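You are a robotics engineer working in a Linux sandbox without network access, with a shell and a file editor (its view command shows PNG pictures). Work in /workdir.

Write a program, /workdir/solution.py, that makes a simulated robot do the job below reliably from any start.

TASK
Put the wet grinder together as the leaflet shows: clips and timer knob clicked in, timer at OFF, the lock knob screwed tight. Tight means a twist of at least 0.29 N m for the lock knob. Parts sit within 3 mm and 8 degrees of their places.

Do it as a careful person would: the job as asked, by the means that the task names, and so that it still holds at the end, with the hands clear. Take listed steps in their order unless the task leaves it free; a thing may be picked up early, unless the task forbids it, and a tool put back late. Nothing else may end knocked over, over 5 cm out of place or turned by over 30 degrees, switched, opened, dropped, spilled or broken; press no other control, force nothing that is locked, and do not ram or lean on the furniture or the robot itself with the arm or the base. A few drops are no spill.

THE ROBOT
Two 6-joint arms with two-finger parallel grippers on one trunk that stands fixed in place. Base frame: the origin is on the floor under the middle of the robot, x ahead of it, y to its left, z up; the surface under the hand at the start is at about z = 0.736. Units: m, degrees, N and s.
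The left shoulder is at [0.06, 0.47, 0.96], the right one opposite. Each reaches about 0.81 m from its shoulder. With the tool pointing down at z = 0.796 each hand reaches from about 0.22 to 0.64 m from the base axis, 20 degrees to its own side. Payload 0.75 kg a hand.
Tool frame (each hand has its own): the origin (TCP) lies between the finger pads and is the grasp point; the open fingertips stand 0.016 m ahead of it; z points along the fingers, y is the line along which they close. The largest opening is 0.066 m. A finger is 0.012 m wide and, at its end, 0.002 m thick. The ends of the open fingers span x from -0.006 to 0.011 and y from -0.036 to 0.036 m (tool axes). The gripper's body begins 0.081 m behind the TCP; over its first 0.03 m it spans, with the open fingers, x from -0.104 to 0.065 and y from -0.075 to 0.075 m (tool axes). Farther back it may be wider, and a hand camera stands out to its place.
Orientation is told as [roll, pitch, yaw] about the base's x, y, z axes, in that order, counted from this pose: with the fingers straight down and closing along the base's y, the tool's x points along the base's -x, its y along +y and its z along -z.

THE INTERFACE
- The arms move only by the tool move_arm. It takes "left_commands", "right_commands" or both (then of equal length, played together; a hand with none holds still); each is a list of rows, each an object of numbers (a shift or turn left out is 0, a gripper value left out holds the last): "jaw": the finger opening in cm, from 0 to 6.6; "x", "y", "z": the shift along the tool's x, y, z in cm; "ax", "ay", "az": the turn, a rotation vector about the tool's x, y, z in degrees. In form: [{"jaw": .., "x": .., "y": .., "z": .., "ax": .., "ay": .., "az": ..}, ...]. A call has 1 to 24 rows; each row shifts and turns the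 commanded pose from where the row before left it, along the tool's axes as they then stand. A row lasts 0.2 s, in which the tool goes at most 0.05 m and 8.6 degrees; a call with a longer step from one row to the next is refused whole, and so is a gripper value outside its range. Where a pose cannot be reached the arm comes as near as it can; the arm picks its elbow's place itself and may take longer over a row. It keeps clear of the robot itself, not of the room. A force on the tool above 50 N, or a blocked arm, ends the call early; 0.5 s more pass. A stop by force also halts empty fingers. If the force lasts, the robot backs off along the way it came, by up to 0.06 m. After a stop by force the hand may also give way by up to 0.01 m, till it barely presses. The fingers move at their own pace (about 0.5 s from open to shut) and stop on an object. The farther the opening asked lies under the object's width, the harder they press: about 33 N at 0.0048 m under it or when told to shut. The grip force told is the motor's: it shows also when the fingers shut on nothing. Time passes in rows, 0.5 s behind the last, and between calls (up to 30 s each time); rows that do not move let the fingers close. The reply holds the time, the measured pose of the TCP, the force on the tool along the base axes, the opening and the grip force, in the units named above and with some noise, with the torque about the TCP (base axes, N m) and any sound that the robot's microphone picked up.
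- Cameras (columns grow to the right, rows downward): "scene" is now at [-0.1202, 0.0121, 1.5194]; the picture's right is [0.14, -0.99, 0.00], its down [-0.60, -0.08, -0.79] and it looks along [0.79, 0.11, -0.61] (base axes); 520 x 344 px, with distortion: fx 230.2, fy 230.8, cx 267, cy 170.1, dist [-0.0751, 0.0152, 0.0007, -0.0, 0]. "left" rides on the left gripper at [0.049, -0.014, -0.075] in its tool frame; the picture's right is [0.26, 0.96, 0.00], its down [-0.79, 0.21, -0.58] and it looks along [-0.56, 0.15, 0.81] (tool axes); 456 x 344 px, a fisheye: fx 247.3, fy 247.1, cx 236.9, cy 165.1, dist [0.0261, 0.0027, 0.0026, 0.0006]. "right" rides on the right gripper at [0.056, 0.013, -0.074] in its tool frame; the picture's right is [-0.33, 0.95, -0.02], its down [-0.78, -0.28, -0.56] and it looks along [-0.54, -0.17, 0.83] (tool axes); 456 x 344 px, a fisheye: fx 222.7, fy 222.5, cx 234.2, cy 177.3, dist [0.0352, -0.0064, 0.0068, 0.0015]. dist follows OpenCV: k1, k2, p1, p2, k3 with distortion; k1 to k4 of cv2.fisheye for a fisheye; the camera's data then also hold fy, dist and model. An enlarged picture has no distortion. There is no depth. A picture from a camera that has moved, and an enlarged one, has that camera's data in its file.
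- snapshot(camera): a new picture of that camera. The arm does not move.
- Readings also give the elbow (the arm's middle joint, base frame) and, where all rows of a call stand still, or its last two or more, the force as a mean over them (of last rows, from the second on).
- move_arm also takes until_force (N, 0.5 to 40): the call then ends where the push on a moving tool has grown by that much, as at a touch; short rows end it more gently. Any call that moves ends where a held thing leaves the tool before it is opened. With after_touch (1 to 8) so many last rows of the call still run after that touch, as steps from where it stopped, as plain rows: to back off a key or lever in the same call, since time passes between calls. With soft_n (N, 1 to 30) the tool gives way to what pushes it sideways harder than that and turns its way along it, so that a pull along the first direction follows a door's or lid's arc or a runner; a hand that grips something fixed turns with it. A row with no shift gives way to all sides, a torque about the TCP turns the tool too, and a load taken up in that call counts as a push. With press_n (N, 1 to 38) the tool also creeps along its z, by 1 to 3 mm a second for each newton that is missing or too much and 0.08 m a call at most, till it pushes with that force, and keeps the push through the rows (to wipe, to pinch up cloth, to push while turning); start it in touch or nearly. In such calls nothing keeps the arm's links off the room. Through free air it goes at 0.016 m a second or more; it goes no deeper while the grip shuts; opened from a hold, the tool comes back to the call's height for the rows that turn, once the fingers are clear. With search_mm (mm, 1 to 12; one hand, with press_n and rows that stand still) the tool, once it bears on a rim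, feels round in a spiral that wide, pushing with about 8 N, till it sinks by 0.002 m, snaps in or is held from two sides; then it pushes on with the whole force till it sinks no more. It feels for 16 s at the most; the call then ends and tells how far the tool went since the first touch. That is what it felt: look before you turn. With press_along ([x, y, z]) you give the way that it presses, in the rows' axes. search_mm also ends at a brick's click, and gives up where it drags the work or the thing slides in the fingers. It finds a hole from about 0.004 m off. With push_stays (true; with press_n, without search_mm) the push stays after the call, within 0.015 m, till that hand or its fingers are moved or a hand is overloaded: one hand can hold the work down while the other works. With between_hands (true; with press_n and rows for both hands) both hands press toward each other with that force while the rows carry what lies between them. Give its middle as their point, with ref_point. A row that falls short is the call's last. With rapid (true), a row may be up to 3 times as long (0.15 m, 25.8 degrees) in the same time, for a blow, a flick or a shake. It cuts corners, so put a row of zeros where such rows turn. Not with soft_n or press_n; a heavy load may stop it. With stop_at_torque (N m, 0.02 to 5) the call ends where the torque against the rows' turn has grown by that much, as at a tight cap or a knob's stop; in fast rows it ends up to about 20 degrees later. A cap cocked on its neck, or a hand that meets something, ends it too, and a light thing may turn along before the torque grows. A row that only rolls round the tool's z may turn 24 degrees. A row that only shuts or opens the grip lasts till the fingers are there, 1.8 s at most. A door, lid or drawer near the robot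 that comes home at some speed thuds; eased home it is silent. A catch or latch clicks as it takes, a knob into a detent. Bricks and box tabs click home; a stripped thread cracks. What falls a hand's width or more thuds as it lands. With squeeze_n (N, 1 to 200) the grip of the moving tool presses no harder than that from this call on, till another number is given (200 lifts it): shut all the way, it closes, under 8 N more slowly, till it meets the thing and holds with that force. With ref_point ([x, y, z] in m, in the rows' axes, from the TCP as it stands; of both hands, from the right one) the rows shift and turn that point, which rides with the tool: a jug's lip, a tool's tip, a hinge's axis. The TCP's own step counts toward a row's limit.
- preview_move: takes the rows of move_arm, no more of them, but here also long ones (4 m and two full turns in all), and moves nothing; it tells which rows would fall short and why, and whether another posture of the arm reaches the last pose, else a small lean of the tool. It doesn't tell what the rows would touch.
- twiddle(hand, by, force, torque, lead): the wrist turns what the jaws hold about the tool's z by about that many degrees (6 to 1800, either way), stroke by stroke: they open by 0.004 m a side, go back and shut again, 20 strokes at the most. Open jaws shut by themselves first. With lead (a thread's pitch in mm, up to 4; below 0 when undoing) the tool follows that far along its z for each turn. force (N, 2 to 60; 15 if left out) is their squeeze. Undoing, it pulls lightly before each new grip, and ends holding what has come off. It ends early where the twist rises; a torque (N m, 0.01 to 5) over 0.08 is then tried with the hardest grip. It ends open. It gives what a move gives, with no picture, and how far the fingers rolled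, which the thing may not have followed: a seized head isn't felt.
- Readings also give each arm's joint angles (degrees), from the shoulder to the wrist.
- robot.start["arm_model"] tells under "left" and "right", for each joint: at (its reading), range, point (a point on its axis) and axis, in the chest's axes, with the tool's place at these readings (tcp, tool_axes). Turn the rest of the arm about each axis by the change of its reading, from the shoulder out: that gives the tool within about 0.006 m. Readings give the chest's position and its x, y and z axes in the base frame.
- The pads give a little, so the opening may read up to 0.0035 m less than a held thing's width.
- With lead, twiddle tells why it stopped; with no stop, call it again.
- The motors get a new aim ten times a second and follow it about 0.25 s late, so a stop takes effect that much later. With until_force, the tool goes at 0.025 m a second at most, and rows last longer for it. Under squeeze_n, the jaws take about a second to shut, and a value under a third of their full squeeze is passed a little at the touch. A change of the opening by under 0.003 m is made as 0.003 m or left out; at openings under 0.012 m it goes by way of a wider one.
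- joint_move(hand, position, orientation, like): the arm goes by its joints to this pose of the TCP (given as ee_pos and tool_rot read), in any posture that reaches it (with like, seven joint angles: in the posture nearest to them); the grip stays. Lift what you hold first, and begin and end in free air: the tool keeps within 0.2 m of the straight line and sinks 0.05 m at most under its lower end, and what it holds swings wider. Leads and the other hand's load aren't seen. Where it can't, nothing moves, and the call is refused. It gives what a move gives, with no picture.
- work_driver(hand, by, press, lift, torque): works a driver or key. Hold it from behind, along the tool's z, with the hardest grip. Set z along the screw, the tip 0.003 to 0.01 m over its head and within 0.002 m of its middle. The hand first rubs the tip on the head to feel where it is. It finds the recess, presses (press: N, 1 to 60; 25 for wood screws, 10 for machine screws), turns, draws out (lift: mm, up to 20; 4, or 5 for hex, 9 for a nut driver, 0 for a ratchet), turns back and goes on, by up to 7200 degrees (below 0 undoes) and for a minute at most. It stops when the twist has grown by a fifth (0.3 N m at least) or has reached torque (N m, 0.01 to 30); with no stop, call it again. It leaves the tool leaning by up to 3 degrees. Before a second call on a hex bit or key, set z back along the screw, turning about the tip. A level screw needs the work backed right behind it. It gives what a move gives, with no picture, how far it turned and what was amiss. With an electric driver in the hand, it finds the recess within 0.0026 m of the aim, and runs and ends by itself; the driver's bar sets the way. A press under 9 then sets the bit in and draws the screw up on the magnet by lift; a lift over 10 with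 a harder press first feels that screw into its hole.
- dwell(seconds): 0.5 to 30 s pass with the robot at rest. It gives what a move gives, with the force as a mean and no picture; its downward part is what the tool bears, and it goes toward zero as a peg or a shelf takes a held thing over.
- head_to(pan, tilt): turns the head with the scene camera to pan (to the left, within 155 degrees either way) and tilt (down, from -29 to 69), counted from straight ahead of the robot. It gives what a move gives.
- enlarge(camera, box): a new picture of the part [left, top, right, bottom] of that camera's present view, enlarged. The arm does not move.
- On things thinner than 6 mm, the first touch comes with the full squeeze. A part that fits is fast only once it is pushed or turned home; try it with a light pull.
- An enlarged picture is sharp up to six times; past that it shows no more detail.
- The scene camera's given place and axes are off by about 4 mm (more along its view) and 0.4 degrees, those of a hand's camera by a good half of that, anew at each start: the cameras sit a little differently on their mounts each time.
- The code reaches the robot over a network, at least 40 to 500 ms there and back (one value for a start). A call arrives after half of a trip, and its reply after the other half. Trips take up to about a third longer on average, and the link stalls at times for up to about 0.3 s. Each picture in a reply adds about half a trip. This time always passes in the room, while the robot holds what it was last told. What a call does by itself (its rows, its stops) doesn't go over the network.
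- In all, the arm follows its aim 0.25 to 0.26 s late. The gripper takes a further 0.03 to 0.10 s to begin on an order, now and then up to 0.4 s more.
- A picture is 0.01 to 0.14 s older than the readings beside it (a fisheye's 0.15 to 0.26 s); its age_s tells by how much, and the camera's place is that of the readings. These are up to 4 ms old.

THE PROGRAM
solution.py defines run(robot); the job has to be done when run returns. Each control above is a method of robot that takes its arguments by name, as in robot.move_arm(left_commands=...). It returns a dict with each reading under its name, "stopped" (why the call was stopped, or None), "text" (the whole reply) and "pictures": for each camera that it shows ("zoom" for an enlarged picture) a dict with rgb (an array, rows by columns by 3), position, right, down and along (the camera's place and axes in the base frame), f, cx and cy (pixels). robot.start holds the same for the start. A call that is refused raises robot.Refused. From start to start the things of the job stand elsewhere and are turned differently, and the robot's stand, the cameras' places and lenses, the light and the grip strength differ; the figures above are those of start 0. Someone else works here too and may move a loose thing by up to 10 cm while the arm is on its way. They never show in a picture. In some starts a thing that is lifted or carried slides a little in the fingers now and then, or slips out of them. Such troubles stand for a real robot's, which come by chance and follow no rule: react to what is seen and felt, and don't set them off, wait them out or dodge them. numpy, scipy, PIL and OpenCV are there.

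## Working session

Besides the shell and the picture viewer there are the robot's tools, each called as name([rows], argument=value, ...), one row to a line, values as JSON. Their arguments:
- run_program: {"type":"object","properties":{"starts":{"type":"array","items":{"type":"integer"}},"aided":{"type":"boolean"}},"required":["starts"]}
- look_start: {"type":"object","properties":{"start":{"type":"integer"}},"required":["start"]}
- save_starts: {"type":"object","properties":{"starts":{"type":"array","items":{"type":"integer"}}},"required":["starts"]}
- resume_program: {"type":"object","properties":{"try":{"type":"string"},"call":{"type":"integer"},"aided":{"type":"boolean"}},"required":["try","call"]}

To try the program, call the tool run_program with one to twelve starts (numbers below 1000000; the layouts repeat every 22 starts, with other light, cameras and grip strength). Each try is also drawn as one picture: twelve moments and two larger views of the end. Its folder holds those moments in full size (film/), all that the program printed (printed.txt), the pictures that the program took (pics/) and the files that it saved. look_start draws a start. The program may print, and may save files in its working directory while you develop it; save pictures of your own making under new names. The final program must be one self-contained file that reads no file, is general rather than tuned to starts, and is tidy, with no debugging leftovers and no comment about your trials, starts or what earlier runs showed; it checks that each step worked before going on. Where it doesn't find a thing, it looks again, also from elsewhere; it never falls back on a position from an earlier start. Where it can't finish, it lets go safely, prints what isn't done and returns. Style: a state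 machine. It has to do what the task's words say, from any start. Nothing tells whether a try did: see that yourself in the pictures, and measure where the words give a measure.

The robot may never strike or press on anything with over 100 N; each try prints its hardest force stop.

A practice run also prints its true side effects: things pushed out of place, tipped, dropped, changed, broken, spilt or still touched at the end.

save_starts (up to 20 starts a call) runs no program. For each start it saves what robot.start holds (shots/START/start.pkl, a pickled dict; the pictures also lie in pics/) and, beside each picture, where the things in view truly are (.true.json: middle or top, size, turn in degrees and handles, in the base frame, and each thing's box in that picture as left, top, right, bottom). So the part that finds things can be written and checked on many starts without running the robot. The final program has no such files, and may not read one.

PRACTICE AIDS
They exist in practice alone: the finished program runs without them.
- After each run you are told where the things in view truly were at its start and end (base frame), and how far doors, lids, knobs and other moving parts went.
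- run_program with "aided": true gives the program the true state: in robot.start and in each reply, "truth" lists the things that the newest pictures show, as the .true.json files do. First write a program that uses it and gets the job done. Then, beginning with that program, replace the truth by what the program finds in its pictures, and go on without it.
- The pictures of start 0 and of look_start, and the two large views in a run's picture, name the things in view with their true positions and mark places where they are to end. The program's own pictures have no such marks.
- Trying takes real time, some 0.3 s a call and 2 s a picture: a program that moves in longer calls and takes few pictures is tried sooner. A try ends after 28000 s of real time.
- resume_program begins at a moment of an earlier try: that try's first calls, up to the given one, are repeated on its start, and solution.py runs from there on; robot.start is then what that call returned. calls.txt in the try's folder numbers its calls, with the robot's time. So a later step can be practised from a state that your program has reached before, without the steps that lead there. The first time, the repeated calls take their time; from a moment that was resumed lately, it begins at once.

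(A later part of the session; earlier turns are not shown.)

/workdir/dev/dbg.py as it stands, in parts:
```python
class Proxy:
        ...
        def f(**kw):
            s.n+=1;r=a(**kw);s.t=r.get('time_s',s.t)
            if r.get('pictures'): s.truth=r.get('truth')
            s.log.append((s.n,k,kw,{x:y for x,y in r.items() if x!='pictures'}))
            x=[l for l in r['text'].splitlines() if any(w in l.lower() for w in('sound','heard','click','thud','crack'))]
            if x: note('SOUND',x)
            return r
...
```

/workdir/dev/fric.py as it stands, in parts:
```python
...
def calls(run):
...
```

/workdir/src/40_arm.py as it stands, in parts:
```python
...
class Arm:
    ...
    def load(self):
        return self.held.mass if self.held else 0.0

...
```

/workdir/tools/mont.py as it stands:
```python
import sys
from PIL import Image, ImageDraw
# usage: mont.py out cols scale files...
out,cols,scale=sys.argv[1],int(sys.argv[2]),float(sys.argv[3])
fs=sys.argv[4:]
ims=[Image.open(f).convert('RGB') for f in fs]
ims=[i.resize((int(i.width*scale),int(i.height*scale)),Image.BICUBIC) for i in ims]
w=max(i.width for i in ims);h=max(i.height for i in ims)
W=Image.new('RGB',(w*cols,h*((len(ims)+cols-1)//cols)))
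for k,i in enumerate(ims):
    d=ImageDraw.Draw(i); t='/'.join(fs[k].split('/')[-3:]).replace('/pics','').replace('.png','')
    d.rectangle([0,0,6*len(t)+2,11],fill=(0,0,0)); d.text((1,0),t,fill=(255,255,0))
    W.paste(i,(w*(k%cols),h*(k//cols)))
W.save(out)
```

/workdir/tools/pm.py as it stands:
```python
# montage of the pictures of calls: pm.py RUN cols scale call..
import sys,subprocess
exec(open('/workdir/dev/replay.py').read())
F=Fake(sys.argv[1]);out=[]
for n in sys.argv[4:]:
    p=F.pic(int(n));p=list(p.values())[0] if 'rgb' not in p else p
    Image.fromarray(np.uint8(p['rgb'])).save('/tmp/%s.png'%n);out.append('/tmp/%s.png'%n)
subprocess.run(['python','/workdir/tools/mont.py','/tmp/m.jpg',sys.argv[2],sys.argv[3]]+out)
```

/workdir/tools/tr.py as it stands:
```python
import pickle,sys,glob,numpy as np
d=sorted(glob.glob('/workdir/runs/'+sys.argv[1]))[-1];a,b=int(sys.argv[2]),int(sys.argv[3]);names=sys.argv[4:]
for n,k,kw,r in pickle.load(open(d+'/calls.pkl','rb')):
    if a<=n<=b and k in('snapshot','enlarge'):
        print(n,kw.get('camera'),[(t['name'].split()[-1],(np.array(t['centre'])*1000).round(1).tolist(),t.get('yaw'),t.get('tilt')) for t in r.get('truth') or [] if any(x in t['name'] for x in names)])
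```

```bash
cd /workdir && python tools/tr.py 048_start26 208 262 stone cradle base| cut -c1-330; for d in runs/04[0-8]_start*; do [ -f $d/log.txt ] && awk -v d=$d '/== (click|insert|pick|turn)/{st=$4" "$5} / press /{last=$0} /clicked/{print d, st, "|", last, "|", $4,$5}' $d/log.txt; done | sed 's/runs\///' | cut -c1-150
```

```text
209 right [('base', [408.0, 7.0, 844.0], -84.0, 0), ('cradle', [430.0, 9.0, 882.0], 20.0, 0), ('stone', [388.0, -6.0, 871.0], 21.0, 25), ('stone', [475.0, 25.0, 870.0], -159.0, 11)]
210 right [('base', [408.0, 7.0, 844.0], -84.0, 0), ('cradle', [430.0, 9.0, 882.0], 20.0, 0), ('stone', [388.0, -6.0, 871.0], 21.0, 25), ('stone', [475.0, 25.0, 870.0], -159.0, 11)]
212 right [('base', [408.0, 7.0, 844.0], -84.0, 0), ('cradle', [430.0, 9.0, 882.0], 20.0, 0), ('stone', [388.0, -6.0, 871.0], 21.0, 25), ('stone', [475.0, 25.0, 870.0], -159.0, 11)]
213 right [('base', [408.0, 7.0, 844.0], -84.0, 0), ('cradle', [430.0, 9.0, 882.0], 20.0, 0), ('stone', [388.0, -6.0, 871.0], 21.0, 25), ('stone', [475.0, 25.0, 870.0], -159.0, 11)]
221 right [('base', [408.0, 7.0, 844.0], -84.0, 0), ('cradle', [429.0, 9.0, 882.0], 22.0, 0), ('stone', [387.0, -8.0, 870.0], 22.0, 34), ('stone', [470.0, 25.0, 870.0], -158.0, 11)]
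226 left [('base', [408.0, 7.0, 844.0], -84.0, 0), ('cradle', [429.0, 9.0, 882.0], 22.0, 0), ('stone', [387.0, -8.0, 870.0], 22.0, 34), ('stone', [470.0, 25.0, 870.0], -158.0, 11)]
232 left [('base', [408.0, 7.0, 844.0], -84.0, 0), ('cradle', [429.0, 8.0, 882.0], -114.0, 0), ('stone', [449.0, 53.0, 870.0], -115.0, 34), ('stone', [410.0, -35.0, 870.0], 65.0, 11)]
249 right [('base', [408.0, 7.0, 844.0], -84.0, 0), ('cradle', [430.0, 9.0, 882.0], -113.0, 0), ('stone', [448.0, 52.0, 870.0], -113.0, 34), ('stone', [412.0, -33.0, 870.0], 67.0, 11)]
261 right [('base', [408.0, 7.0, 844.0], -84.0, 0), ('cradle', [430.0, 9.0, 882.0], -110.0, 0), ('stone', [445.0, 52.0, 870.0], -110.0, 34), ('stone', [414.0, -34.0, 870.0], 70.0, 11)]
042_start0 click clip | 278 562s press 32 [-0.9, -0.8, -4.7] [-3.0, 1.4, 33.4] | True True
042_start0 click clip | 356 718s press 32 [-1.8, 1.6, -4.2] [15.9, -20.3, 33.2] | True True
042_start1 click clip | 536 778s press 14 [0.1, 0.7, -4.4] [8.5, 10.4, 12.0] | True True
042_start4 click clip | 283 592s press 42 [-0.6, 0.6, -4.7] [-6.7, -7.5, -0.4] | False True
042_start4 click clip | 296 607s press 42 [-0.3, -1.7, -5.3] [-21.6, -26.4, 35.0] | False True
042_start4 click clip | 332 662s press 42 [-0.5, -1.0, -1.8] [-4.9, -5.6, 0.3] | False True
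042_start4 click clip | 345 676s press 46 [0.1, -0.8, -3.5] [-8.3, -10.2, 42.1] | True True
042_start5 click clip | 442 754s press 14 [0.269, 0.216, 0.61] [-14.6, 17.4, 13.3] | True True
042_start6 click clip | 234 516s press 14 [-0.07, 0.857, -0.745] [17.5, -19.0, 11.5] | True True
042_start7 click clip | 301 539s press 14 [-0.5, 1.3, -6.1] [16.1, -17.7, 9.7] | True True
042_start9 click clip | 270 447s press 37 [0.4, 0.1, -4.7] [8.2, 15.7, 33.5] | True True
042_start9 click clip | 308 504s press 37 [-2.1, -0.2, -3.8] [17.5, 19.4, 37.5] | False True
042_start9 click clip | 321 518s press 42 [0.0, -0.8, -4.5] [8.8, 8.6, 48.6] | True True
043_start1 click clip | 285 487s press 14 [1.3, -0.2, -3.7] [9.8, 9.7, 13.1] | True True
043_start1 click clip | 336 568s press 14 [-0.8, -0.9, -3.3] [18.1, 18.0, 10.0] | True True
043_start10 click clip | 213 433s press 14 [-0.9, -1.1, -1.9] [12.0, 12.4, 8.1] | True True
043_start10 click clip | 268 535s press 27 [0.6, -0.5, -3.9] [-11.4, -22.6, 23.0] | True True
043_start2 click clip | 229 454s press 21 [0.2, -0.3, -2.9] [-8.0, -8.2, 20.5] | True True
043_start2 click clip | 267 514s press 21 [-0.7, -1.2, -3.2] [-12.6, -17.0, 16.6] | True True
043_start22 click clip | 304 652s press 21 [-0.1, -0.1, -2.3] [17.8, -20.6, 12.5] | True True
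043_start22 click clip | 361 774s press 21 [-0.9, -1.1, -3.4] [-16.8, 16.2, 16.7] | True True
043_start3 click clip | 327 683s press 14 [-2.6, 1.2, -3.4] [18.6, -18.0, 9.6] | True True
043_start4 click clip | 239 473s press 42 [-1.1, 0.7, -5.3] [8.9, 11.6, 45.7] | False True
043_start4 click clip | 251 487s press 46 [-0.3, -2.2, -4.5] [1.2, 2.1, 48.4] | False True
043_start4 click clip | 285 538s press 42 [-0.4, 0.5, -1.6] [-6.3, -5.3, 1.8] | False True
043_start4 click clip | 296 551s press 37 [0.7, -1.4, -2.2] [2.5, 3.1, 4.6] | True True
043_start4 click clip | 335 610s press 46 [-0.7, 2.3, -2.7] [-13.3, 13.0, -3.1] | True True
043_start6 click clip | 227 479s press 14 [-0.2, 1.3, -0.5] [-6.8, 8.1, 14.5] | True True
043_start6 click clip | 277 574s press 14 [-0.2, -1.3, -4.9] [17.0, 22.3, 9.9] | True True
043_start7 click clip | 233 407s press 14 [-0.4, 1.1, -2.9] [5.9, -6.4, 5.6] | True True
043_start8 click clip | 350 707s press 14 [-0.3, 1.0, -1.6] [14.3, -13.0, 10.8] | True True
045_start23 click clip | 229 471s press 21 [-1.1, -1.1, -3.4] [-7.4, -9.7, 18.0] | True True
045_start23 click clip | 295 584s press 14 [-1.3, 1.3, -2.3] [8.4, -10.7, 13.5] | True True
045_start29 click clip | 339 576s press 32 [-0.7, 0.1, -4.4] [-13.7, 13.4, 28.7] | True True
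045_start29 click clip | 380 638s press 21 [-1.8, -3.1, -19.2] [-6.7, -10.0, 16.8] | False False
045_start32 click clip | 207 437s press 32 [0.2, -0.9, -3.1] [-2.8, -3.9, 33.1] | True True
045_start32 click clip | 259 537s press 42 [-0.1, -2.1, -7.3] [-17.4, -29.6, 34.8] | True True
045_start33 click clip | 277 492s press 21 [0.3, -0.4, -4.0] [-13.9, 16.2, 17.2] | True True
045_start44 click clip | 255 479s press 14 [0.2, 0.3, -2.2] [18.0, -21.5, 11.2] | True True
046_start30 click clip | 245 537s press 14 [-1.5, 1.9, -3.8] [16.9, -15.3, 11.9] | True True
047_start29 click clip | 380 638s press 14 [-0.5, -0.8, -3.5] [-2.7, -2.8, 1.0] | True True
048_start24 click clip | 237 455s press 14 [-1.1, -1.5, -3.3] [13.9, 14.4, 7.6] | True True
048_start24 click clip | 273 514s press 14 [-1.0, -1.5, -2.5] [11.3, 15.9, 8.5] | True True
048_start26 click clip | 246 500s press 42 [-3.0, 0.3, -5.4] [-17.0, -18.4, 38.6] | False True
048_start26 click clip | 257 514s press 42 [-1.0, 0.6, -2.9] [-6.1, -7.0, 0.0] | False True
048_start26 click clip | 287 562s press 14 [-3.3, -4.3, -21.7] [15.6, 18.0, 0.4] | False False
048_start26 click clip | 396 745s press 14 [-1.7, -3.3, -15.4] [11.7, 14.3, 2.8] | False False
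048_start28 click clip | 237 506s press 14 [-1.7, -0.5, -4.1] [15.8, 21.0, 9.6] | True True
048_start31 click clip | 195 427s press 14 [-1.0, -1.3, -2.2] [6.8, 12.1, 17.4] | True True
048_start45 click clip | 301 634s press 14 [-0.6, 0.4, -2.1] [5.5, 9.8, 6.9] | True True
048_start54 click clip | 222 434s press 27 [0.5, -1.8, -3.4] [-8.0, -7.0, 27.1] | True True
048_start54 click clip | 275 530s press 32 [-0.4, -0.8, -3.8] [1.9, 4.8, 25.0] | True True
```

```bash
cd /workdir; cat dev/dbg.py; cat dev/hook.py; ls runs/048_start26 | grep ck_ | sed -n 1,200p | grep -i clip | head -30
```

```text
class Proxy:
    def __init__(s,robot): s.r=robot;s.n=0;s.t=0;s.truth=None;s.log=[]
    def __getstate__(s): return dict(n=s.n,t=s.t,truth=None,log=[])
    def __setstate__(s,d): s.__dict__.update(d)
    def __getattr__(s,k):
        a=getattr(s.__dict__['r'],k)
        if k in('start','Refused'): return a
        def f(**kw):
            s.n+=1;r=a(**kw);s.t=r.get('time_s',s.t)
            if r.get('pictures'): s.truth=r.get('truth')
            s.log.append((s.n,k,kw,{x:y for x,y in r.items() if x!='pictures'}))
            x=[l for l in r['text'].splitlines() if any(w in l.lower() for w in('sound','heard','click','thud','crack'))]
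            if x: note('SOUND',x)
            return r
        return f
PX=None;LOGF=None;NP=[0];JOB=None
def note(*w):
    print('%d %.0fs'%(PX.n,PX.t),*[np.round(x,1 if np.abs(x).max()>.9 else 3).tolist() if isinstance(x,(np.ndarray,float)) else x for x in w],file=LOGF,flush=True)
_ob=Belief.observe
def _observe(self,view,bodies,others,*a,**k):
    m=_ob(self,view,bodies,others,*a,**k);p=JOB.todo[0] if JOB.todo else None
    cv2.imwrite('v%03d.jpg'%PX.n,overlay(view,list(m)+(JOB.arm.fingers if JOB.arm else []),others,label=' '*22+'%s %s'%(JOB.now,p and p.name)))
    pickle.dump(dict(lens={k:v for k,v in vars(view).items() if k in('focus','centre','lens','dist')},cam=view.camera.world,scale=self.scale,truth=PX.truth,state=JOB.now,side=JOB.arm and JOB.arm.side,hand=JOB.arm and JOB.arm.hand.world,width=JOB.arm and JOB.arm.width,
        bodies=[(JOB.scene.parts.index(b),b.name,b.world,getattr(b.parent,'name','grip'),m[b].score if b in m else None) for b in bodies]),open('w%03d.pkl'%PX.n,'wb'))
    s=' '.join('%s:%.2f/%d'%(b.name[:4],x.score,x.count) for b,x in m.items() if b in(p,JOB.scene.base,JOB.scene.cradle) or x.score<.4)
    e=''
    for b in m:
        T=[b.middle-t['centre'] for t in PX.truth or [] if TRUE.get(t['name'])==b.name]
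        if T and b in(p,JOB.scene.base): e+=' %s%s'%(b.name[:4],(min(T,key=np.linalg.norm)*1000).round(1).tolist())
    note('  look',len(m),s,e);return m
Belief.observe=_observe
class Done(Exception): pass
def tr(name,near):
    return min([t for t in PX.truth if TRUE.get(t['name'])==name],key=lambda t:np.linalg.norm(near-t['centre']))
def save(self,name):
    class Pk(pickle.Pickler):
        def persistent_id(s,o):
            if isinstance(o,type) and globals().get(o.__name__) is o and o.__module__==Job.__module__: return o.__name__
            return SHAPES.get(id(o))
    with open('ck_%03d_%s_%s.pkl'%(PX.n,self.now,name.split()[0]),'wb') as f: Pk(f).dump(self)
def _step(self,state):
    self.now=state.__name__;name=self.todo[0].name if self.todo else '-'
    note('==',self.now,name,'cpu %.0f mem %d'%(time.process_time(),__import__('resource').getrusage(0).ru_maxrss>>10))
    save(self,name)
    if STOP(self.now,name): raise Done
    try: return state()
    except Trouble as t: note('TROUBLE',t);raise
Job.step=_step
View.__getstate__=lambda s:{k:v for k,v in vars(s).items() if k not in('rgb','tone','fields','raw')}
KINDS=catalogue();catalogue=lambda:KINDS
SHAPES={**{id(k):('kind',i) for i,k in enumerate(KINDS)},**{id(k.shape):('shape',i) for i,k in enumerate(KINDS)},**{id(v):('finger',i) for i,v in FINGERS.items()}}
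STOP=lambda state,part:False
RESUME=None;AFTER=None
def unpickle(path):
    class Up(pickle.Unpickler):
        def persistent_load(s,i): return globals()[i] if isinstance(i,str) else FINGERS[i[1]] if i[0]=='finger' else KINDS[i[1]] if i[0]=='kind' else KINDS[i[1]].shape
    J=Up(open(path,'rb')).load();J.planner.fouling={}
    if hasattr(J,'upright') and not hasattr(J,'drag'):
        J.stage=J.choose;J.drag=12.;J.rounds=J.presses=0;J.bearing=J.upright;J.scene.sides={a:J.scene.table.at+(.57,a.sign*.29,0) for a in J.arms}
        for p in J.scene.parts: p.done=p not in J.todo;p.fast=False
        for a in J.arms: a.snapped=False;J.scene.eyes[a].palette=Palette()
    return J
def run(robot):
    global PX,LOGF,JOB
    LOGF=open('log.txt','w')
    try:
        if RESUME and robot.start.get('time_s',1)>0:
            JOB=unpickle(RESUME);PX=JOB.robot;PX.r=robot
            AFTER(JOB) if AFTER else JOB.run(getattr(JOB,JOB.now))
        else:
            pickle.dump(robot.start,open('start.pkl','wb'));PX=Proxy(robot);JOB=Job(PX);JOB.run()
    except Done: pass
    except Exception: print(traceback.format_exc()[-900:])
    save(JOB,'END');pickle.dump(PX.log,open('calls.pkl','wb'));print('left:',[p.name for p in JOB.todo][:1])
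Arm.spent=False;Part.handled=False;Planner.failed=[]
Part.lost_at_seat=False;Job.retries=0
import pickle,time,os,sys,traceback
np.set_printoptions(suppress=True,linewidth=200,precision=3)
def overlay(view,bodies,others,k=1.5,label=''):
    im=cv2.resize(cv2.cvtColor(view.raw,cv2.COLOR_RGB2BGR),None,fx=k,fy=k,interpolation=cv2.INTER_CUBIC)
    for b in bodies:
        _,uv,n=view.outline(b,others,gap=2.5)
        if len(uv):
            for p,s in zip((uv+.5)*k-.5,view.agreement(uv,n)): cv2.circle(im,(int(p[0]*8),int(p[1]*8)),6,(0,255,0) if s>.3 else (255,0,255),-1,cv2.LINE_AA,3)
    cv2.putText(im,label,(2,14),0,.5,(0,0,0),3);cv2.putText(im,label,(2,14),0,.5,(0,255,255))
    return im
_vi=View.__init__
def _vinit(self,picture,camera): _vi(self,picture,camera);self.raw=np.asarray(picture['rgb'],np.uint8)
View.__init__=_vinit
TRUE={'grinder motor base':'base','drive coupling':'coupling','grinder drum':'drum','seal collar':'collar','roller cradle':'cradle','roller stone':'stone','batter wiper':'wiper','thrust washer':'washer','drum cover':'cover','axle clip':'clip','lock knob':'lock knob','timer knob':'timer knob','pressure sleeve':'sleeve'}
ck_181_choose_clip.pkl
ck_181_pick_clip.pkl
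ck_189_carry_clip.pkl
ck_189_set_aside_clip.pkl
ck_198_choose_clip.pkl
ck_198_pick_clip.pkl
ck_206_carry_clip.pkl
ck_208_align_clip.pkl
ck_216_insert_clip.pkl
ck_217_release_clip.pkl
ck_221_choose_clip.pkl
ck_221_click_clip.pkl
ck_221_turn_cradle_clip.pkl
ck_232_choose_clip.pkl
ck_232_click_clip.pkl
ck_249_choose_clip.pkl
ck_249_click_clip.pkl
ck_261_choose_clip.pkl
ck_261_pick_clip.pkl
ck_268_carry_clip.pkl
ck_269_align_clip.pkl
ck_277_insert_clip.pkl
ck_279_release_clip.pkl
ck_283_choose_clip.pkl
ck_283_click_clip.pkl
ck_290_choose_clip.pkl
ck_290_find_clip.pkl
ck_296_choose_clip.pkl
ck_296_pick_clip.pkl
ck_302_carry_clip.pkl
```

```bash
cd /workdir && cat src/60_planner.py
```

```text
# ---------------------------------------------------------------- planning holds and ways

PICK_GAP, RELEASE_GAP = 14 * MM, 7 * MM  # how much wider than a part the fingers open
HOVER = 35 * MM
ANY = (-np.inf, np.inf)


def distances(points, obstacles, limit):
    low, high = (f(points.reshape(-1, 3), axis=0) for f in (np.min, np.max))
    near = [body for body in obstacles
            if np.linalg.norm(body.middle - np.clip(body.middle, low, high)) < 1.1 * body.shape.reach + limit]
    return np.min([np.full(points.shape[:-1], limit)] + [body.distance(points, limit) for body in near], axis=0)


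def strain(arm, poses, mass, shoulder=ANY):
    """How awkward hand poses are for an arm whose shoulder should stay in a range; infinite where it does not reach them."""
    q = arm.joints(poses)
    _, _, elbow, roll, pitch, spin = np.moveaxis(np.abs(q) / DEG, -1, 0)
    cost = ((0.12 + mass) * (np.maximum(56 - elbow, 0) / 10) ** 2 + (np.maximum(47 - elbow, 0) / 9) ** 2
            + 0.2 * (roll / 70) ** 2 + 0.2 * (np.maximum(28 - pitch, 0) / 8) ** 2 + 0.25 * (spin / 140) ** 4)
    cost = cost + np.minimum(0.6 * np.abs(q[..., 1] - np.clip(q[..., 1], *shoulder)) / DEG, 5)
    return np.where(leeway(q) > 1.5 * DEG, cost, np.inf)


def crowding(arm, T, opening, obstacles, most=5 * MM, every=1):
    """How tight it is around the hand in a pose; infinite where it does not fit."""
    points, need = (values[::every] for values in arm.cloud(min(opening, WIDEST)))
    gaps = distances(apply(T, points), obstacles, 2 * most)
    for shaft in [apply(inverse(T), body.point(SHAFT)) for body in obstacles if body.name == "base"]:
        gaps, need = np.r_[gaps, arm.palm.shape.distance(shaft).min() - 3 * MM], np.r_[need, most]
    room = min((gaps / np.minimum(need, most)).min(), gaps.min() / MM)
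    return 1.5 * (2 - room) ** 3 + 100 * max(0.7 - room, 0) ** 2 if gaps.min() > -0.5 * most else np.inf


def stop_short(arm, T, opening, obstacles, slack, berth=5 * MM, every=1):
    """The cost of the lack of room around a pose, and how far over it, up to a slack, the hand best stops."""
    best = (np.inf, 0.0)
    for height in np.arange(slack, -MM, -5 * MM):
        cost = crowding(arm, shifted(T, height * UP), opening, obstacles, berth, every)
        best = min(best, (cost + 400 * height, height))
        if cost >= best[0]:
            break
    return best


class Options:
    """The poses in which a hand can hold a part that stands somewhere, by hold and by like turn of the part.

    Each of the helps is a cost, a spin of the cradle and a motion that brings the hand where the arm reaches better.
    """
    slack = 0.0  # how much higher the hand may stay where room is short

    def __init__(self, arm, part, where, grips, widths, extra, rise, obstacles, helps=(), shoulder=ANY):
        self.arm, self.widths, self.obstacles, self.berth = arm, widths, obstacles, part.kind.berth
        self.poses = (where @ part.sized(part.kind.alike))[None] @ grips[:, None]
        slant = self.poses[..., 2, 1]
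        self.cost = np.where((self.poses[..., 2, 2] < 0.05) & (np.abs(slant) < 0.6), extra[:, None] + (slant / 0.3) ** 2, np.inf)
        fair = np.isfinite(self.cost)
        helps = [(0, 0, np.eye(4)), *helps]
        costs = [cost + sum(strain(arm, pose(z * UP) @ motion @ self.poses[fair], part.mass, shoulder) for z in (0, rise))
                 for cost, _, motion in helps]
        self.spins = np.zeros(fair.shape)
        self.spins[fair] = np.array([spin for _, spin, _ in helps])[np.argmin(costs, axis=0)]
        self.cost[fair] += np.min(costs, axis=0)
        self.crowding, self.checks = np.zeros(fair.shape), np.zeros(fair.shape, int)

    def spin(self, hold):
        return self.spins[hold, self.cost[hold].argmin()]

    def best(self, hold=None):
        """The cost, the hold and the pose of the best option; the room is checked only as far as is needed."""
        while True:
            h = self.cost.min(1).argmin() if hold is None else hold
            index = h, self.cost[h].argmin()
            if self.checks[index] == 2 or np.isinf(self.cost[index]):
                return self.cost[index], h, self.poses[index]
            every = 1 if self.checks[index] else 11
            cost = stop_short(self.arm, self.poses[index], self.widths[h], self.obstacles, self.slack, self.berth, every)[0]
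            self.cost[index] += cost - self.crowding[index]
            self.crowding[index], self.checks[index] = cost, self.checks[index] + 1

    def favour(self, other, weight):
        """Prefers, for each hold, the poses in which the wrist stands as in the other's best."""
        best = other.poses[range(len(other.cost)), other.cost.argmin(1)]
        self.cost += weight * ((self.arm.joints(self.poses) - self.arm.joints(best[:, None]))[..., [3, 5]] ** 2).sum(-1)

    def shun(self, hands):
        """Makes the poses dearer in which the hand is turned as in one of these."""
        for hand in hands:
            self.cost += 2 * ((self.poses[..., :3, :3] * hand[:3, :3]).sum((-1, -2)) > 1 + 2 * np.cos(20 * DEG))

    def by_hold(self):
        return np.array([self.best(h)[0] for h in range(len(self.cost))])


class Plan:
    """Which arm takes a part in which hold, where it sets it down on the way, and how far the cradle is spun for it."""

    def __init__(self, cost, arm, part, hold, hand, stopover=None, spin=0.0):
        self.cost, self.arm, self.part, self.stopover, self.spin = cost, arm, part, stopover, spin
        self.width = part.kind.holds[hold].width * part.scale
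        self.seat, self.hand, self.grip = part.seat, hand, inverse(part.world) @ hand

    def over(self, height):
        """The hand's pose at a height over its hold on the part as that now stands."""
        return self.arm.above(self.part.world @ self.grip, height)

    def turned(self, angle):
        """The same plan with the hand farther round the part's axis."""
        plan = copy.copy(self)
        plan.grip = pose(R=rot_z(angle)) @ self.grip
        plan.hand = self.part.world @ plan.grip
        return plan


class Planner:
    def __init__(self, scene):
        self.scene = scene
        self.uneven = []  # places on the boards where nothing should be set down
        self.failed = []  # plans that did not work out
        self.fouling = {}  # by arm and kind: how near the hand comes to the part itself in each hold

    def rise(self, part):
        """How high over its seat a part is free to move sideways."""
        bottom = apply(part.seat.world, part.cloud())[:, 2].min()
        rim = self.scene.drum.point(self.scene.drum.shape.top * UP)[2] if "cradle" in (part.name, part.kind.on) else 0
        return max(part.entry, rim - bottom) + 10 * MM

    def options(self, arm, part, where, gap, rise, extra, helps=(), shoulder=ANY):
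        grips = self.grips(part, part.kind.holds)
        widths = [hold.width * part.scale + gap for hold in part.kind.holds]
        if (arm, part.kind) not in self.fouling:
            self.fouling[arm, part.kind] = np.array([crowding(arm, part.world @ T, width - gap + PICK_GAP, [part], 2.5 * MM)
                                                     for T, width in zip(grips, widths)])
        return Options(arm, part, where, grips, widths, extra + self.fouling[arm, part.kind], rise,
                       self.scene.obstacles(part), helps, shoulder)

    @staticmethod
    def shoulder_ranges(arm, part, point):
        """The shoulder's angles for taking a part at a point and for setting it down. It may not lift a stone far out."""
        if part.name != "stone":
            return ANY, ANY
        angle = np.clip(arm.joints(tool_pose(point, heading_of(point - arm.root[:3, 3]), 22 * DEG))[1], 28 * DEG, 47 * DEG)
        return (-np.inf, angle), (angle, np.inf)

    @staticmethod
    def grips(part, holds):
        grips = part.sized([hold.T for hold in holds])
        grips[:, :3, 3] += (part.scale - 1) * grips[:, :3, :3] @ FINGERTIP
        return grips

    def spins(self, part):
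        angles = np.arange(-180, 180, 15) * DEG if part.kind.on == "cradle" else []
        return [(1 + 0.5 * abs(angle), angle, about(self.scene.base.at, rot_z(angle))) for angle in angles]

    def plan(self, part):
        """The easiest way to bring a part to its seat."""
        arms, own = self.scene.arms, np.array([hold.cost for hold in part.kind.holds])
        take, seat, lower, plans = {}, {}, {}, []
        for arm in arms:
            higher, lower[arm] = self.shoulder_ranges(arm, part, part.at)
            take[arm] = self.options(arm, part, part.world, PICK_GAP, HOVER, 0 * own, [(3, 0, arm.leaning(part.at, 12 * DEG))], higher)
            take[arm].shun([plan.hand for plan in self.failed if plan.arm is arm and plan.part is part])
            options = self.options(arm, part, part.seat.world, RELEASE_GAP, part.entry + 7 * MM, own, self.spins(part), lower[arm])
            options.slack = part.kind.slack
            seat[arm] = options.by_hold()
            take[arm].favour(options, 0.4 * (part.mass > HEAVY))
            costs = take[arm].by_hold() + seat[arm]
            h = costs.argmin()
            plans.append(Plan(costs[h], arm, part, *take[arm].best(h)[1:], spin=options.spin(h)))
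        best, detour = min(plans, key=lambda plan: plan.cost), 5.0
        if best.cost > detour + min(costs.min() for costs in seat.values()):
            legs = []
            for extra, where in self.stopovers(part):
                down = [self.options(arm, part, where, RELEASE_GAP, HOVER, take[arm].cost.min(1) + extra + detour, (), lower[arm])
                        for arm in arms if np.isfinite(take[arm].cost).any()]
                up = [self.options(arm, part, where, PICK_GAP, HOVER, seat[arm], (), self.shoulder_ranges(arm, part, where[:3, 3])[0])
                      for arm in arms if np.isfinite(seat[arm]).any()]
                legs += [(a.cost.min() + b.cost.min(), a, b, where) for a in down for b in up
                         if a.cost.min() + b.cost.min() < best.cost]
            for bound, down, up, where in sorted(legs, key=lambda leg: leg[0]):
                if bound > best.cost - 0.5:
                    break
                if down.cost.min() + up.best()[0] < best.cost and down.best()[0] + up.best()[0] < best.cost:
                    best = Plan(down.best()[0] + up.best()[0], down.arm, part, *take[down.arm].best(down.best()[1])[1:], where)
        return best

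    def stopovers(self, part):
        """Free places on the boards, the base and the fitted cover where a part can lie for a new hold, with a cost."""
        scene, base = self.scene, self.scene.base
        radius = np.linalg.norm(part.shape.half[:2])
        top = base.shape.solids[0].corners
        middle, half = (top.max(0) + top.min(0)) / 2, np.ptp(top, axis=0) / 2 - radius - 6 * MM
        rim = [middle + half * (x, y, 0) for s in (-1, 1) for t in np.linspace(-0.85, 0.85, 7) for x, y in ((s, t), (t, s))]
        rim += list(0.06 * Round.spokes(1, 0.7))
        spots = scene.ground(np.vstack([base.point(rim), GRID[::8, ::8].reshape(-1, 3)]), part)
        around = scene.ground(spots[:, None] + (radius + 4 * MM) * Round.spokes(1, 0.7), part)
        free = distances(spots + 8 * MM * UP, scene.known(part, base), 0.1) > radius + 8 * MM
        free &= (np.ptp(around[..., 2], axis=1) < MM) & (spots[:, 2] > scene.table.at[2] + MM)
        for point in self.uneven + [base.at, scene.drum.at]:
            free &= np.linalg.norm((spots - point)[:, :2], axis=1) > radius + 0.07
        free |= (around[..., 2] > base.point(0.17 * UP)[2]).all(1)
        far = np.max([np.linalg.norm((spots - arm.root[:3, 3])[:, :2], axis=1) for arm in scene.arms], axis=0)
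        on_base = np.arange(len(spots)) < len(rim)
        chosen = np.flatnonzero(free)[np.argsort((far - on_base)[free])][:(free & on_base).sum() + 16]
        rest = part.kind.rests[1 if part.name == "clip" else 0]
        return [(1.0 * (on_base[k] and part.name == "stone"), part.resting(spots[k], rot_z(yaw * DEG) @ rest))
                for k in chosen for yaw in np.arange(0, part.kind.period(rest), 20)]

    def settings(self, arm, where, rise, extra=0.0):
        """The options for setting down the held part as it now lies in the hand."""
        return Options(arm, arm.held, where, arm.hand.seen_from(arm.held)[None], [arm.width + RELEASE_GAP], np.array([extra]),
                       rise, self.scene.obstacles(arm.held), [(4, 0, arm.leaning(where[:3, 3], 4 * DEG))],
                       (arm.q[1], np.inf) if arm.spent else ANY)

    def placing(self, arm, where, rise):
        """The best pose of the hand for setting down the held part at a place, if there is one."""
        options = self.settings(arm, where, rise)
        options.slack = arm.held.kind.slack
        cost, _, T = options.best()
        return T if cost < np.inf else None

    def resting_place(self, arm):
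        """The free place where the held part is most easily set down, if there is one."""
        places = [(self.settings(arm, where, HOVER, extra), where) for extra, where in self.stopovers(arm.held)]
        best = (np.inf, None)
        for options, where in sorted(places, key=lambda place: place[0].cost.min()):
            if options.cost.min() < best[0] and options.best()[0] < best[0]:
                best = (options.best()[0], where)
        return best[1]

    def pressing(self, part, busy):
        """The plan for pressing on a part with the shut fingertips."""
        presses, plans = CLIP_PRESSES if part.name == "clip" else KNOB_PRESSES, []
        for arm in self.scene.arms:
            extra = np.array([press.cost for press in presses]) + 0.5 * (arm is not busy)
            helps = [(0.4 * cost, spin, motion) for cost, spin, motion in self.spins(part)]
            options = Options(arm, part, part.world, self.grips(part, presses), 0 * extra, extra, 10 * MM,
                              self.scene.obstacles(part), helps)
            cost, h, T = options.best()
            plans.append(Plan(cost, arm, part, 0, T, spin=options.spin(h)))
        return self.cheapest(plans, f"no hand can press the {part.name}")

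    @staticmethod
    def cheapest(plans, complaint):
        best = min(plans, key=lambda plan: plan.cost)
        if np.isinf(best.cost):
            raise Trouble(complaint)
        return best

    # drawing the base nearer

    def base_shift(self, worth):
        """The straight shift that brings the base nearest to the arms, clear of all else, if it gains enough reach."""
        scene, base = self.scene, self.scene.base
        foot = base.shape.solids[1]
        outline = foot.surface(0.02)
        outline = outline[(outline[:, 2] < 2 * MM) & (foot.distance(outline + 0.02 * UP) > -MM)]
        outline = base.point(np.vstack([outline + z * UP for z in (-0.04, 0.005, 0.015, 0.04)]))
        shifts = np.array([(x, y, 0) for x in np.arange(0, -0.2, -0.005) for y in np.arange(-0.08, 0.081, 0.005)])
        length, moved = np.linalg.norm(shifts, axis=1), outline + shifts[:, None]
        overhang = (np.polyval(scene.front, moved[..., 1]) - moved[..., 0]).max(1)
        left, right = (np.linalg.norm((base.at + shifts - arm.root[:3, 3])[:, :2], axis=1) for arm in scene.arms)
        cost = (np.maximum(right, 0.53) + 1.5 * np.maximum(right, 0.6) + 0.4 * np.maximum(left, 0.53)
                + np.maximum(left, 0.6) + 3 * np.maximum(left, 0.62) + 0.1 * length + 1.2 * np.maximum(overhang, 0))
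        free = (overhang < 40 * MM) & (moved[..., 0].min(1) > 0.21) & (cost < cost[length.argmin()] - worth) & (length > 12 * MM)
        needs = [(other, other.distance(outline, (3 if other in scene.boards else 8) * MM).min() - MM)
                 for other in scene.boards + scene.known(base)]
        for shift in shifts[free][np.argsort(cost[free])]:
            if all(other.distance(outline + share * shift, 8 * MM).min() > need
                   for share in np.linspace(1, 0, 12) for other, need in needs):
                return shift
        return None

    def pulling(self, shift, busy):
        """The plan for taking the base by its shaft so as to shift it, if an arm reaches."""
        base, plans = self.scene.base, []
        for arm in self.scene.arms:
            own = np.array([hold.cost for hold in base.kind.holds]) + 0.3 * (arm is not busy)
            options = self.options(arm, base, base.world, 2 * PICK_GAP, HOVER, own)
            options.cost += 4 * (1 - (options.poses[..., :3, 1] @ unit(shift)) ** 2)
            options.cost += 2 * (arm.joints(options.poses)[..., 5] / (100 * DEG)) ** 4
            cost, h, T = options.best()
            plans += [Plan(cost, arm, base, h, T)] * int(cost < np.inf)
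        return min(plans, key=lambda plan: plan.cost, default=None)

    @staticmethod
    def towing(arm, step):
        """Postures that draw the fingertips along a step.

        The hand swings round them, so that waist and wrist do the work and shoulder and elbow stand still.
        """
        T, shoulder, postures = arm.hand.world, arm.shoulder.at * FLAT, []
        tip, wrist = apply(T, np.array([FINGERTIP, -WRIST * UP])) * FLAT
        reach, hand = np.linalg.norm(wrist - shoulder), np.linalg.norm(wrist - tip)
        side = np.sign(np.cross(shoulder - tip, wrist - tip)[2])
        for share in eased(int(np.linalg.norm(step) / (4 * MM)) + 3):
            inward = shoulder - tip - share * step
            cos = (inward @ inward + hand ** 2 - reach ** 2) / (2 * np.linalg.norm(inward) * hand)
            turn = heading_of(inward) + side * np.arccos(np.clip(cos, -1, 1)) - heading_of(wrist - tip)
            q = arm.joints(shifted(about(tip, rot_z(turn)) @ T, share * step))
            if not -0.35 < cos < 1 or leeway(q) < 0:
                break
            postures.append(np.r_[q[0], arm.q[1:3], q[3:]])
        return np.array(postures)

    # turning things on the shaft

    @staticmethod
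    def arc(arm, T, hub, angle):
        """How a hand that holds something as in T best turns it about the vertical: a cost, where it starts, how far it gets."""
        step = np.copysign(5 * DEG, angle)
        ring = np.array([about(hub, rot_z(k * step)) for k in range(144)]) @ T
        costs = strain(arm, ring, 0)
        costs[1:][np.abs(np.diff(arm.joints(ring), axis=0)).max(1) > 15 * DEG] = np.inf
        for count in range(min(int(angle / step) + 1, 60), 0, -1):
            worst = np.lib.stride_tricks.sliding_window_view(costs, count + 1).max(1)
            if worst.min() < 0.75:
                return worst.min(), ring[worst.argmin()], step * min(angle / step, count)
        return np.inf, T, 0.0

    def stroke(self, part, angle, busy):
        """The plan for taking a part that sits on the shaft so as to turn it by as much of an angle as can be."""
        plans = []
        for arm in self.scene.arms:
            options = self.options(arm, part, part.world, PICK_GAP, 0, np.array([hold.cost for hold in part.kind.holds]))
            for h in np.unique(options.poses[:, 0, 2, 0].round(1), return_index=True)[1]:
                cost, T, spin = self.arc(arm, options.poses[h, 0], part.at, angle)
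                cost += part.kind.holds[h].cost + 0.5 * (arm is not busy) + 2 * abs(angle) / max(abs(spin), DEG)
                cost += crowding(arm, T, options.widths[h], self.scene.obstacles()) + strain(arm, shifted(T, HOVER * UP), 0)
                plans.append(Plan(cost, arm, part, h, T, spin=spin))
        return self.cheapest(plans, f"no hand can turn the {part.name}")

    # ways through free air

    @staticmethod
    def ladder(arm, q, ceiling):
        """Postures that raise the hand step by step, drawing it in where the arm does not reach."""
        rungs, T = [q], arm.pose_at(q)
        while T[2, 3] < ceiling:
            T = arm.above(T, 15 * MM)
            for _ in range(12):
                q = arm.joints(T)
                if q[4] >= min(18 * DEG, rungs[0][4]) and abs(q[3] - rungs[-1][3]) < 15 * DEG:
                    break
                T = pose(T[:3, 3], arm.pose_at(np.r_[q[:3], rungs[-1][3:]])[:3, :3])
            if leeway(q) < -2 * DEG:
                break
            rungs.append(q)
        return np.array(rungs)

    @staticmethod
    def paced(corners, pace):
        """Postures, one for each row, along a line of postures."""
        corners = np.vstack([np.linspace(a, b, int(np.abs(b - a).max() / 0.1) + 2)[:-1]
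                             for a, b in zip(corners, corners[1:])] + [corners[-1:]])
        poses = [forward(q)[0] for q in corners]
        steps = np.array([difference(b, a) for a, b in zip(poses, poses[1:])])
        rows = np.max([np.linalg.norm(steps[:, :3], axis=1) / 0.042, np.linalg.norm(steps[:, 3:], axis=1) / (7.8 * DEG),
                       np.abs(np.diff(corners, axis=0)).max(1) / (14 * DEG)], axis=0) / pace
        way = np.r_[0, np.cumsum(rows + 1e-6)]
        peak = (corners[:, 1] + corners[:, 2] / 2).argmin()
        stations = np.union1d(eased(int(way[-1]) + 3) * way[-1], [way[peak]] * int(0.01 < way[peak] < way[-1] - 0.01))
        return np.array([np.interp(stations, way, joint) for joint in corners.T]).T

    def route(self, arm, goal, jaw, lift):
        """Postures that raise the hand by at least the lift and lead it, with what it holds, over everything to a pose."""
        widths = np.linspace(arm.width, min(jaw, WIDEST), int(abs(jaw - arm.width) / 0.025 + 1.8))
        points, obstacles = np.vstack([arm.cloud(width)[0][::3] for width in widths]), self.scene.obstacles(arm.held)
        if arm.held:
            points = np.vstack([points, apply(arm.held.seen_from(arm.hand), arm.held.cloud())])
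        if leeway(arm.joints(goal)) < -2 * DEG:
            raise Trouble(f"the {arm.side} arm does not reach that far")
        ladders = [self.ladder(arm, q, self.scene.table.at[2] + 0.36) for q in (arm.q, arm.joints(goal))]
        heights = [np.array([arm.pose_at(q)[2, 3] for q in ladder]) for ladder in ladders]
        best = (-np.inf, 0, 0)
        for level in np.arange(min(h[0] for h in heights), max(h[-1] for h in heights) + 0.02, 0.02):
            i, j = (min((h < max(level, h[0] + least)).sum(), len(h) - 1) for h, least in zip(heights, (lift, 0)))
            corners = self.crossing(arm, ladders[0][i], ladders[1][j])
            way = np.vstack([np.linspace(a, b, int(np.abs((b - a) * [3, 3, 2, 1, 1, 0.5]).max() / 0.1) + 2)
                             for a, b in zip(corners, corners[1:])])
            room = min(distances(apply(arm.pose_at(self.levelled(arm, q, goal)), points), obstacles, 20 * MM).min() for q in way)
            best = max(best, (room - 0.01 * level, i, j))
            if room >= min((16 + 3 * arm.load) * MM, 0.1 * np.abs(corners[-1] - corners[0]).max() - 2 * MM, 19 * MM):
                break
        _, i, j = best
        corners = np.vstack([ladders[0][:i], self.crossing(arm, ladders[0][i], ladders[1][j]), ladders[1][:j][::-1]])
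        return np.array([self.levelled(arm, q, goal) for q in self.paced(corners, 0.55 if arm.load > LIGHT else 1.0)])

    @staticmethod
    def crossing(arm, a, b):
        """The corners of the way between two postures.

        Where it is stretched, the arm first goes up in shoulder and elbow, then down in both.
        """
        if min(a[2], b[2]) > arm.stretched - 3 * DEG * (arm.load < LIGHT):
            return np.array([a, b])
        foot = a + (b - a) * np.clip((a[2] - arm.stretched) / (a[2] - b[2] + 1e-9), 0, 1)
        start, end = (foot, b) if b[2] < a[2] else (a, foot)
        top = (end if b[2] < a[2] else start).copy()
        top[1:3] = np.minimum(start, end)[1:3] - 0.6 * DEG * (arm.load > LIGHT and not arm.spent)
        top[4] = min(top[4] + ((end if b[2] < a[2] else start) - top).sum(), HIGHEST[4])
        return np.array([a, start, top, end, b])

    @staticmethod
    def levelled(arm, q, goal):
        """The posture with the wrist set so that the hand leans as much as at its goal and a heavy load stays level."""
        if arm.load < HEAVY:
            return q
        T = arm.pose_at(q)
        upright = rotation(np.cross(T[:3, :3] @ goal[2, :3], UP))
        return np.r_[q[:3], arm.joints(about(apply(T, -WRIST * UP), upright) @ T)[3:]]
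```

```bash
cd /workdir && python - <<'E'
import pickle,numpy as np
np.set_printoptions(suppress=True,precision=1,linewidth=200)
C=pickle.load(open('/workdir/runs/048_start26/calls.pkl','rb'))
hub=np.array([.430,.009]);u=np.array([.404,-.061])-hub;u/=np.linalg.norm(u);t=np.array([-u[1],u[0]])
for n,k,kw,r in C:
    if n in range(273,283) or n in range(307,317):
        if k in('snapshot','enlarge'): continue
        p=np.array(r['right_ee_pos']);f=np.array(r['right_contact_force'])
        print(n,k,len(kw.get('right_commands',[])),'r %.1f t %.1f z %.1f'%((p[:2]-hub)@u*1e3,(p[:2]-hub)@t*1e3,p[2]*1e3),r['right_tool_rot'],'F',np.array([f[:2]@u,f[:2]@t,f[2]]),r['right_joint angles'],r['right_gripper_width'],r['text'].partition('heard')[2][:30])
E
python tools/pm.py 048_start26 3 0.8 274 283 308 317 319 324
```

```text
275 move_arm 5 r 69.9 t -0.9 z 923.2 [-0.9, -9.5, -108.5] F [26.7 -8.5 -4.5] [51.1, 51.2, 0.0, 35.3, -2.5, 102.7, 159.3] 0.0242 
276 move_arm 5 r 66.5 t -0.1 z 935.8 [-0.2, -7.7, -108.9] F [-36.8  11.7   4.2] [51.1, 50.2, 0.0, 34.6, -2.5, 102.4, 159.6] 0.0242 
277 move_arm 4 r 69.8 t -0.2 z 927.6 [-0.7, -9.0, -108.9] F [-8.   1.3  6. ] [51.0, 50.6, 0.0, 35.6, -2.5, 102.5, 159.5] 0.0242 
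278 move_arm 5 r 70.6 t 1.0 z 908.0 [-1.0, -9.8, -108.8] F [-24.1   7.4  17.2] [50.9, 51.5, 0.0, 37.6, -2.5, 100.5, 159.5] 0.0242 
279 move_arm 5 r 66.9 t 0.2 z 917.3 [-0.9, -9.3, -108.5] F [ 5.  -1.1 -7.3] [51.1, 52.1, 0.0, 34.7, -2.5, 102.2, 159.3] 0.0242 
280 move_arm 2 r 65.9 t 0.5 z 920.3 [-0.7, -8.8, -108.6] F [20.5 -7.8 -6.6] [51.1, 52.0, 0.0, 34.1, -2.4, 102.3, 159.3] 0.0242 
281 move_arm 1 r 65.0 t 0.0 z 924.9 [-0.7, -8.6, -108.6] F [24.4 -8.3 -7.3] [51.1, 52.0, 0.0, 33.2, -2.3, 103.0, 159.3] 0.0323 
282 move_arm 4 r 64.7 t 0.0 z 963.3 [0.1, -6.5, -108.8] F [ 4.6 -0.7 -8.1] [51.1, 51.1, 0.0, 27.4, -2.4, 107.6, 159.3] 0.0323 
309 move_arm 5 r 67.6 t 0.0 z 922.7 [0.9, 8.3, 71.9] F [22.  -7.7 -4.3] [50.9, 50.5, 0.0, 36.5, -2.2, 101.0, -21.2] 0.0242 
310 move_arm 5 r 67.3 t 0.5 z 924.4 [0.9, 8.2, 72.2] F [ 29.8 -10.2  -6.2] [50.9, 50.8, 0.0, 35.7, -2.2, 101.6, -21.6] 0.0242 
311 move_arm 5 r 66.8 t 0.6 z 924.5 [1.2, 8.7, 72.2] F [ 32.1 -11.1  -6.1] [50.9, 51.9, 0.0, 33.5, -2.2, 103.2, -21.6] 0.0242 
312 move_arm 5 r 65.3 t 1.4 z 909.0 [0.9, 8.3, 72.0] F [-9.9  3.7 13.3] [50.9, 51.4, 0.0, 37.5, -2.2, 99.2, -21.3] 0.0242 
313 move_arm 3 r 63.9 t 1.2 z 910.3 [0.8, 8.4, 72.0] F [31.9 -9.8 -2.8] [51.0, 52.1, 0.0, 35.8, -2.3, 100.2, -21.2] 0.0242 
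314 move_arm 2 r 64.6 t 1.6 z 909.6 [0.7, 8.6, 72.0] F [-30.9  10.4   7.9] [51.0, 52.1, 0.0, 36.0, -2.5, 100.2, -21.2] 0.0242 
315 move_arm 1 r 63.9 t 2.1 z 908.7 [0.6, 8.4, 72.0] F [-1.5  1.9 -3.7] [51.0, 52.1, 0.0, 36.1, -2.5, 99.8, -21.2] 0.0322 
316 move_arm 4 r 64.2 t 1.9 z 943.1 [0.0, 7.0, 72.1] F [ 1.8  0.4 -9.2] [51.1, 50.7, 0.0, 32.1, -2.6, 103.8, -21.5] 0.0322 
```

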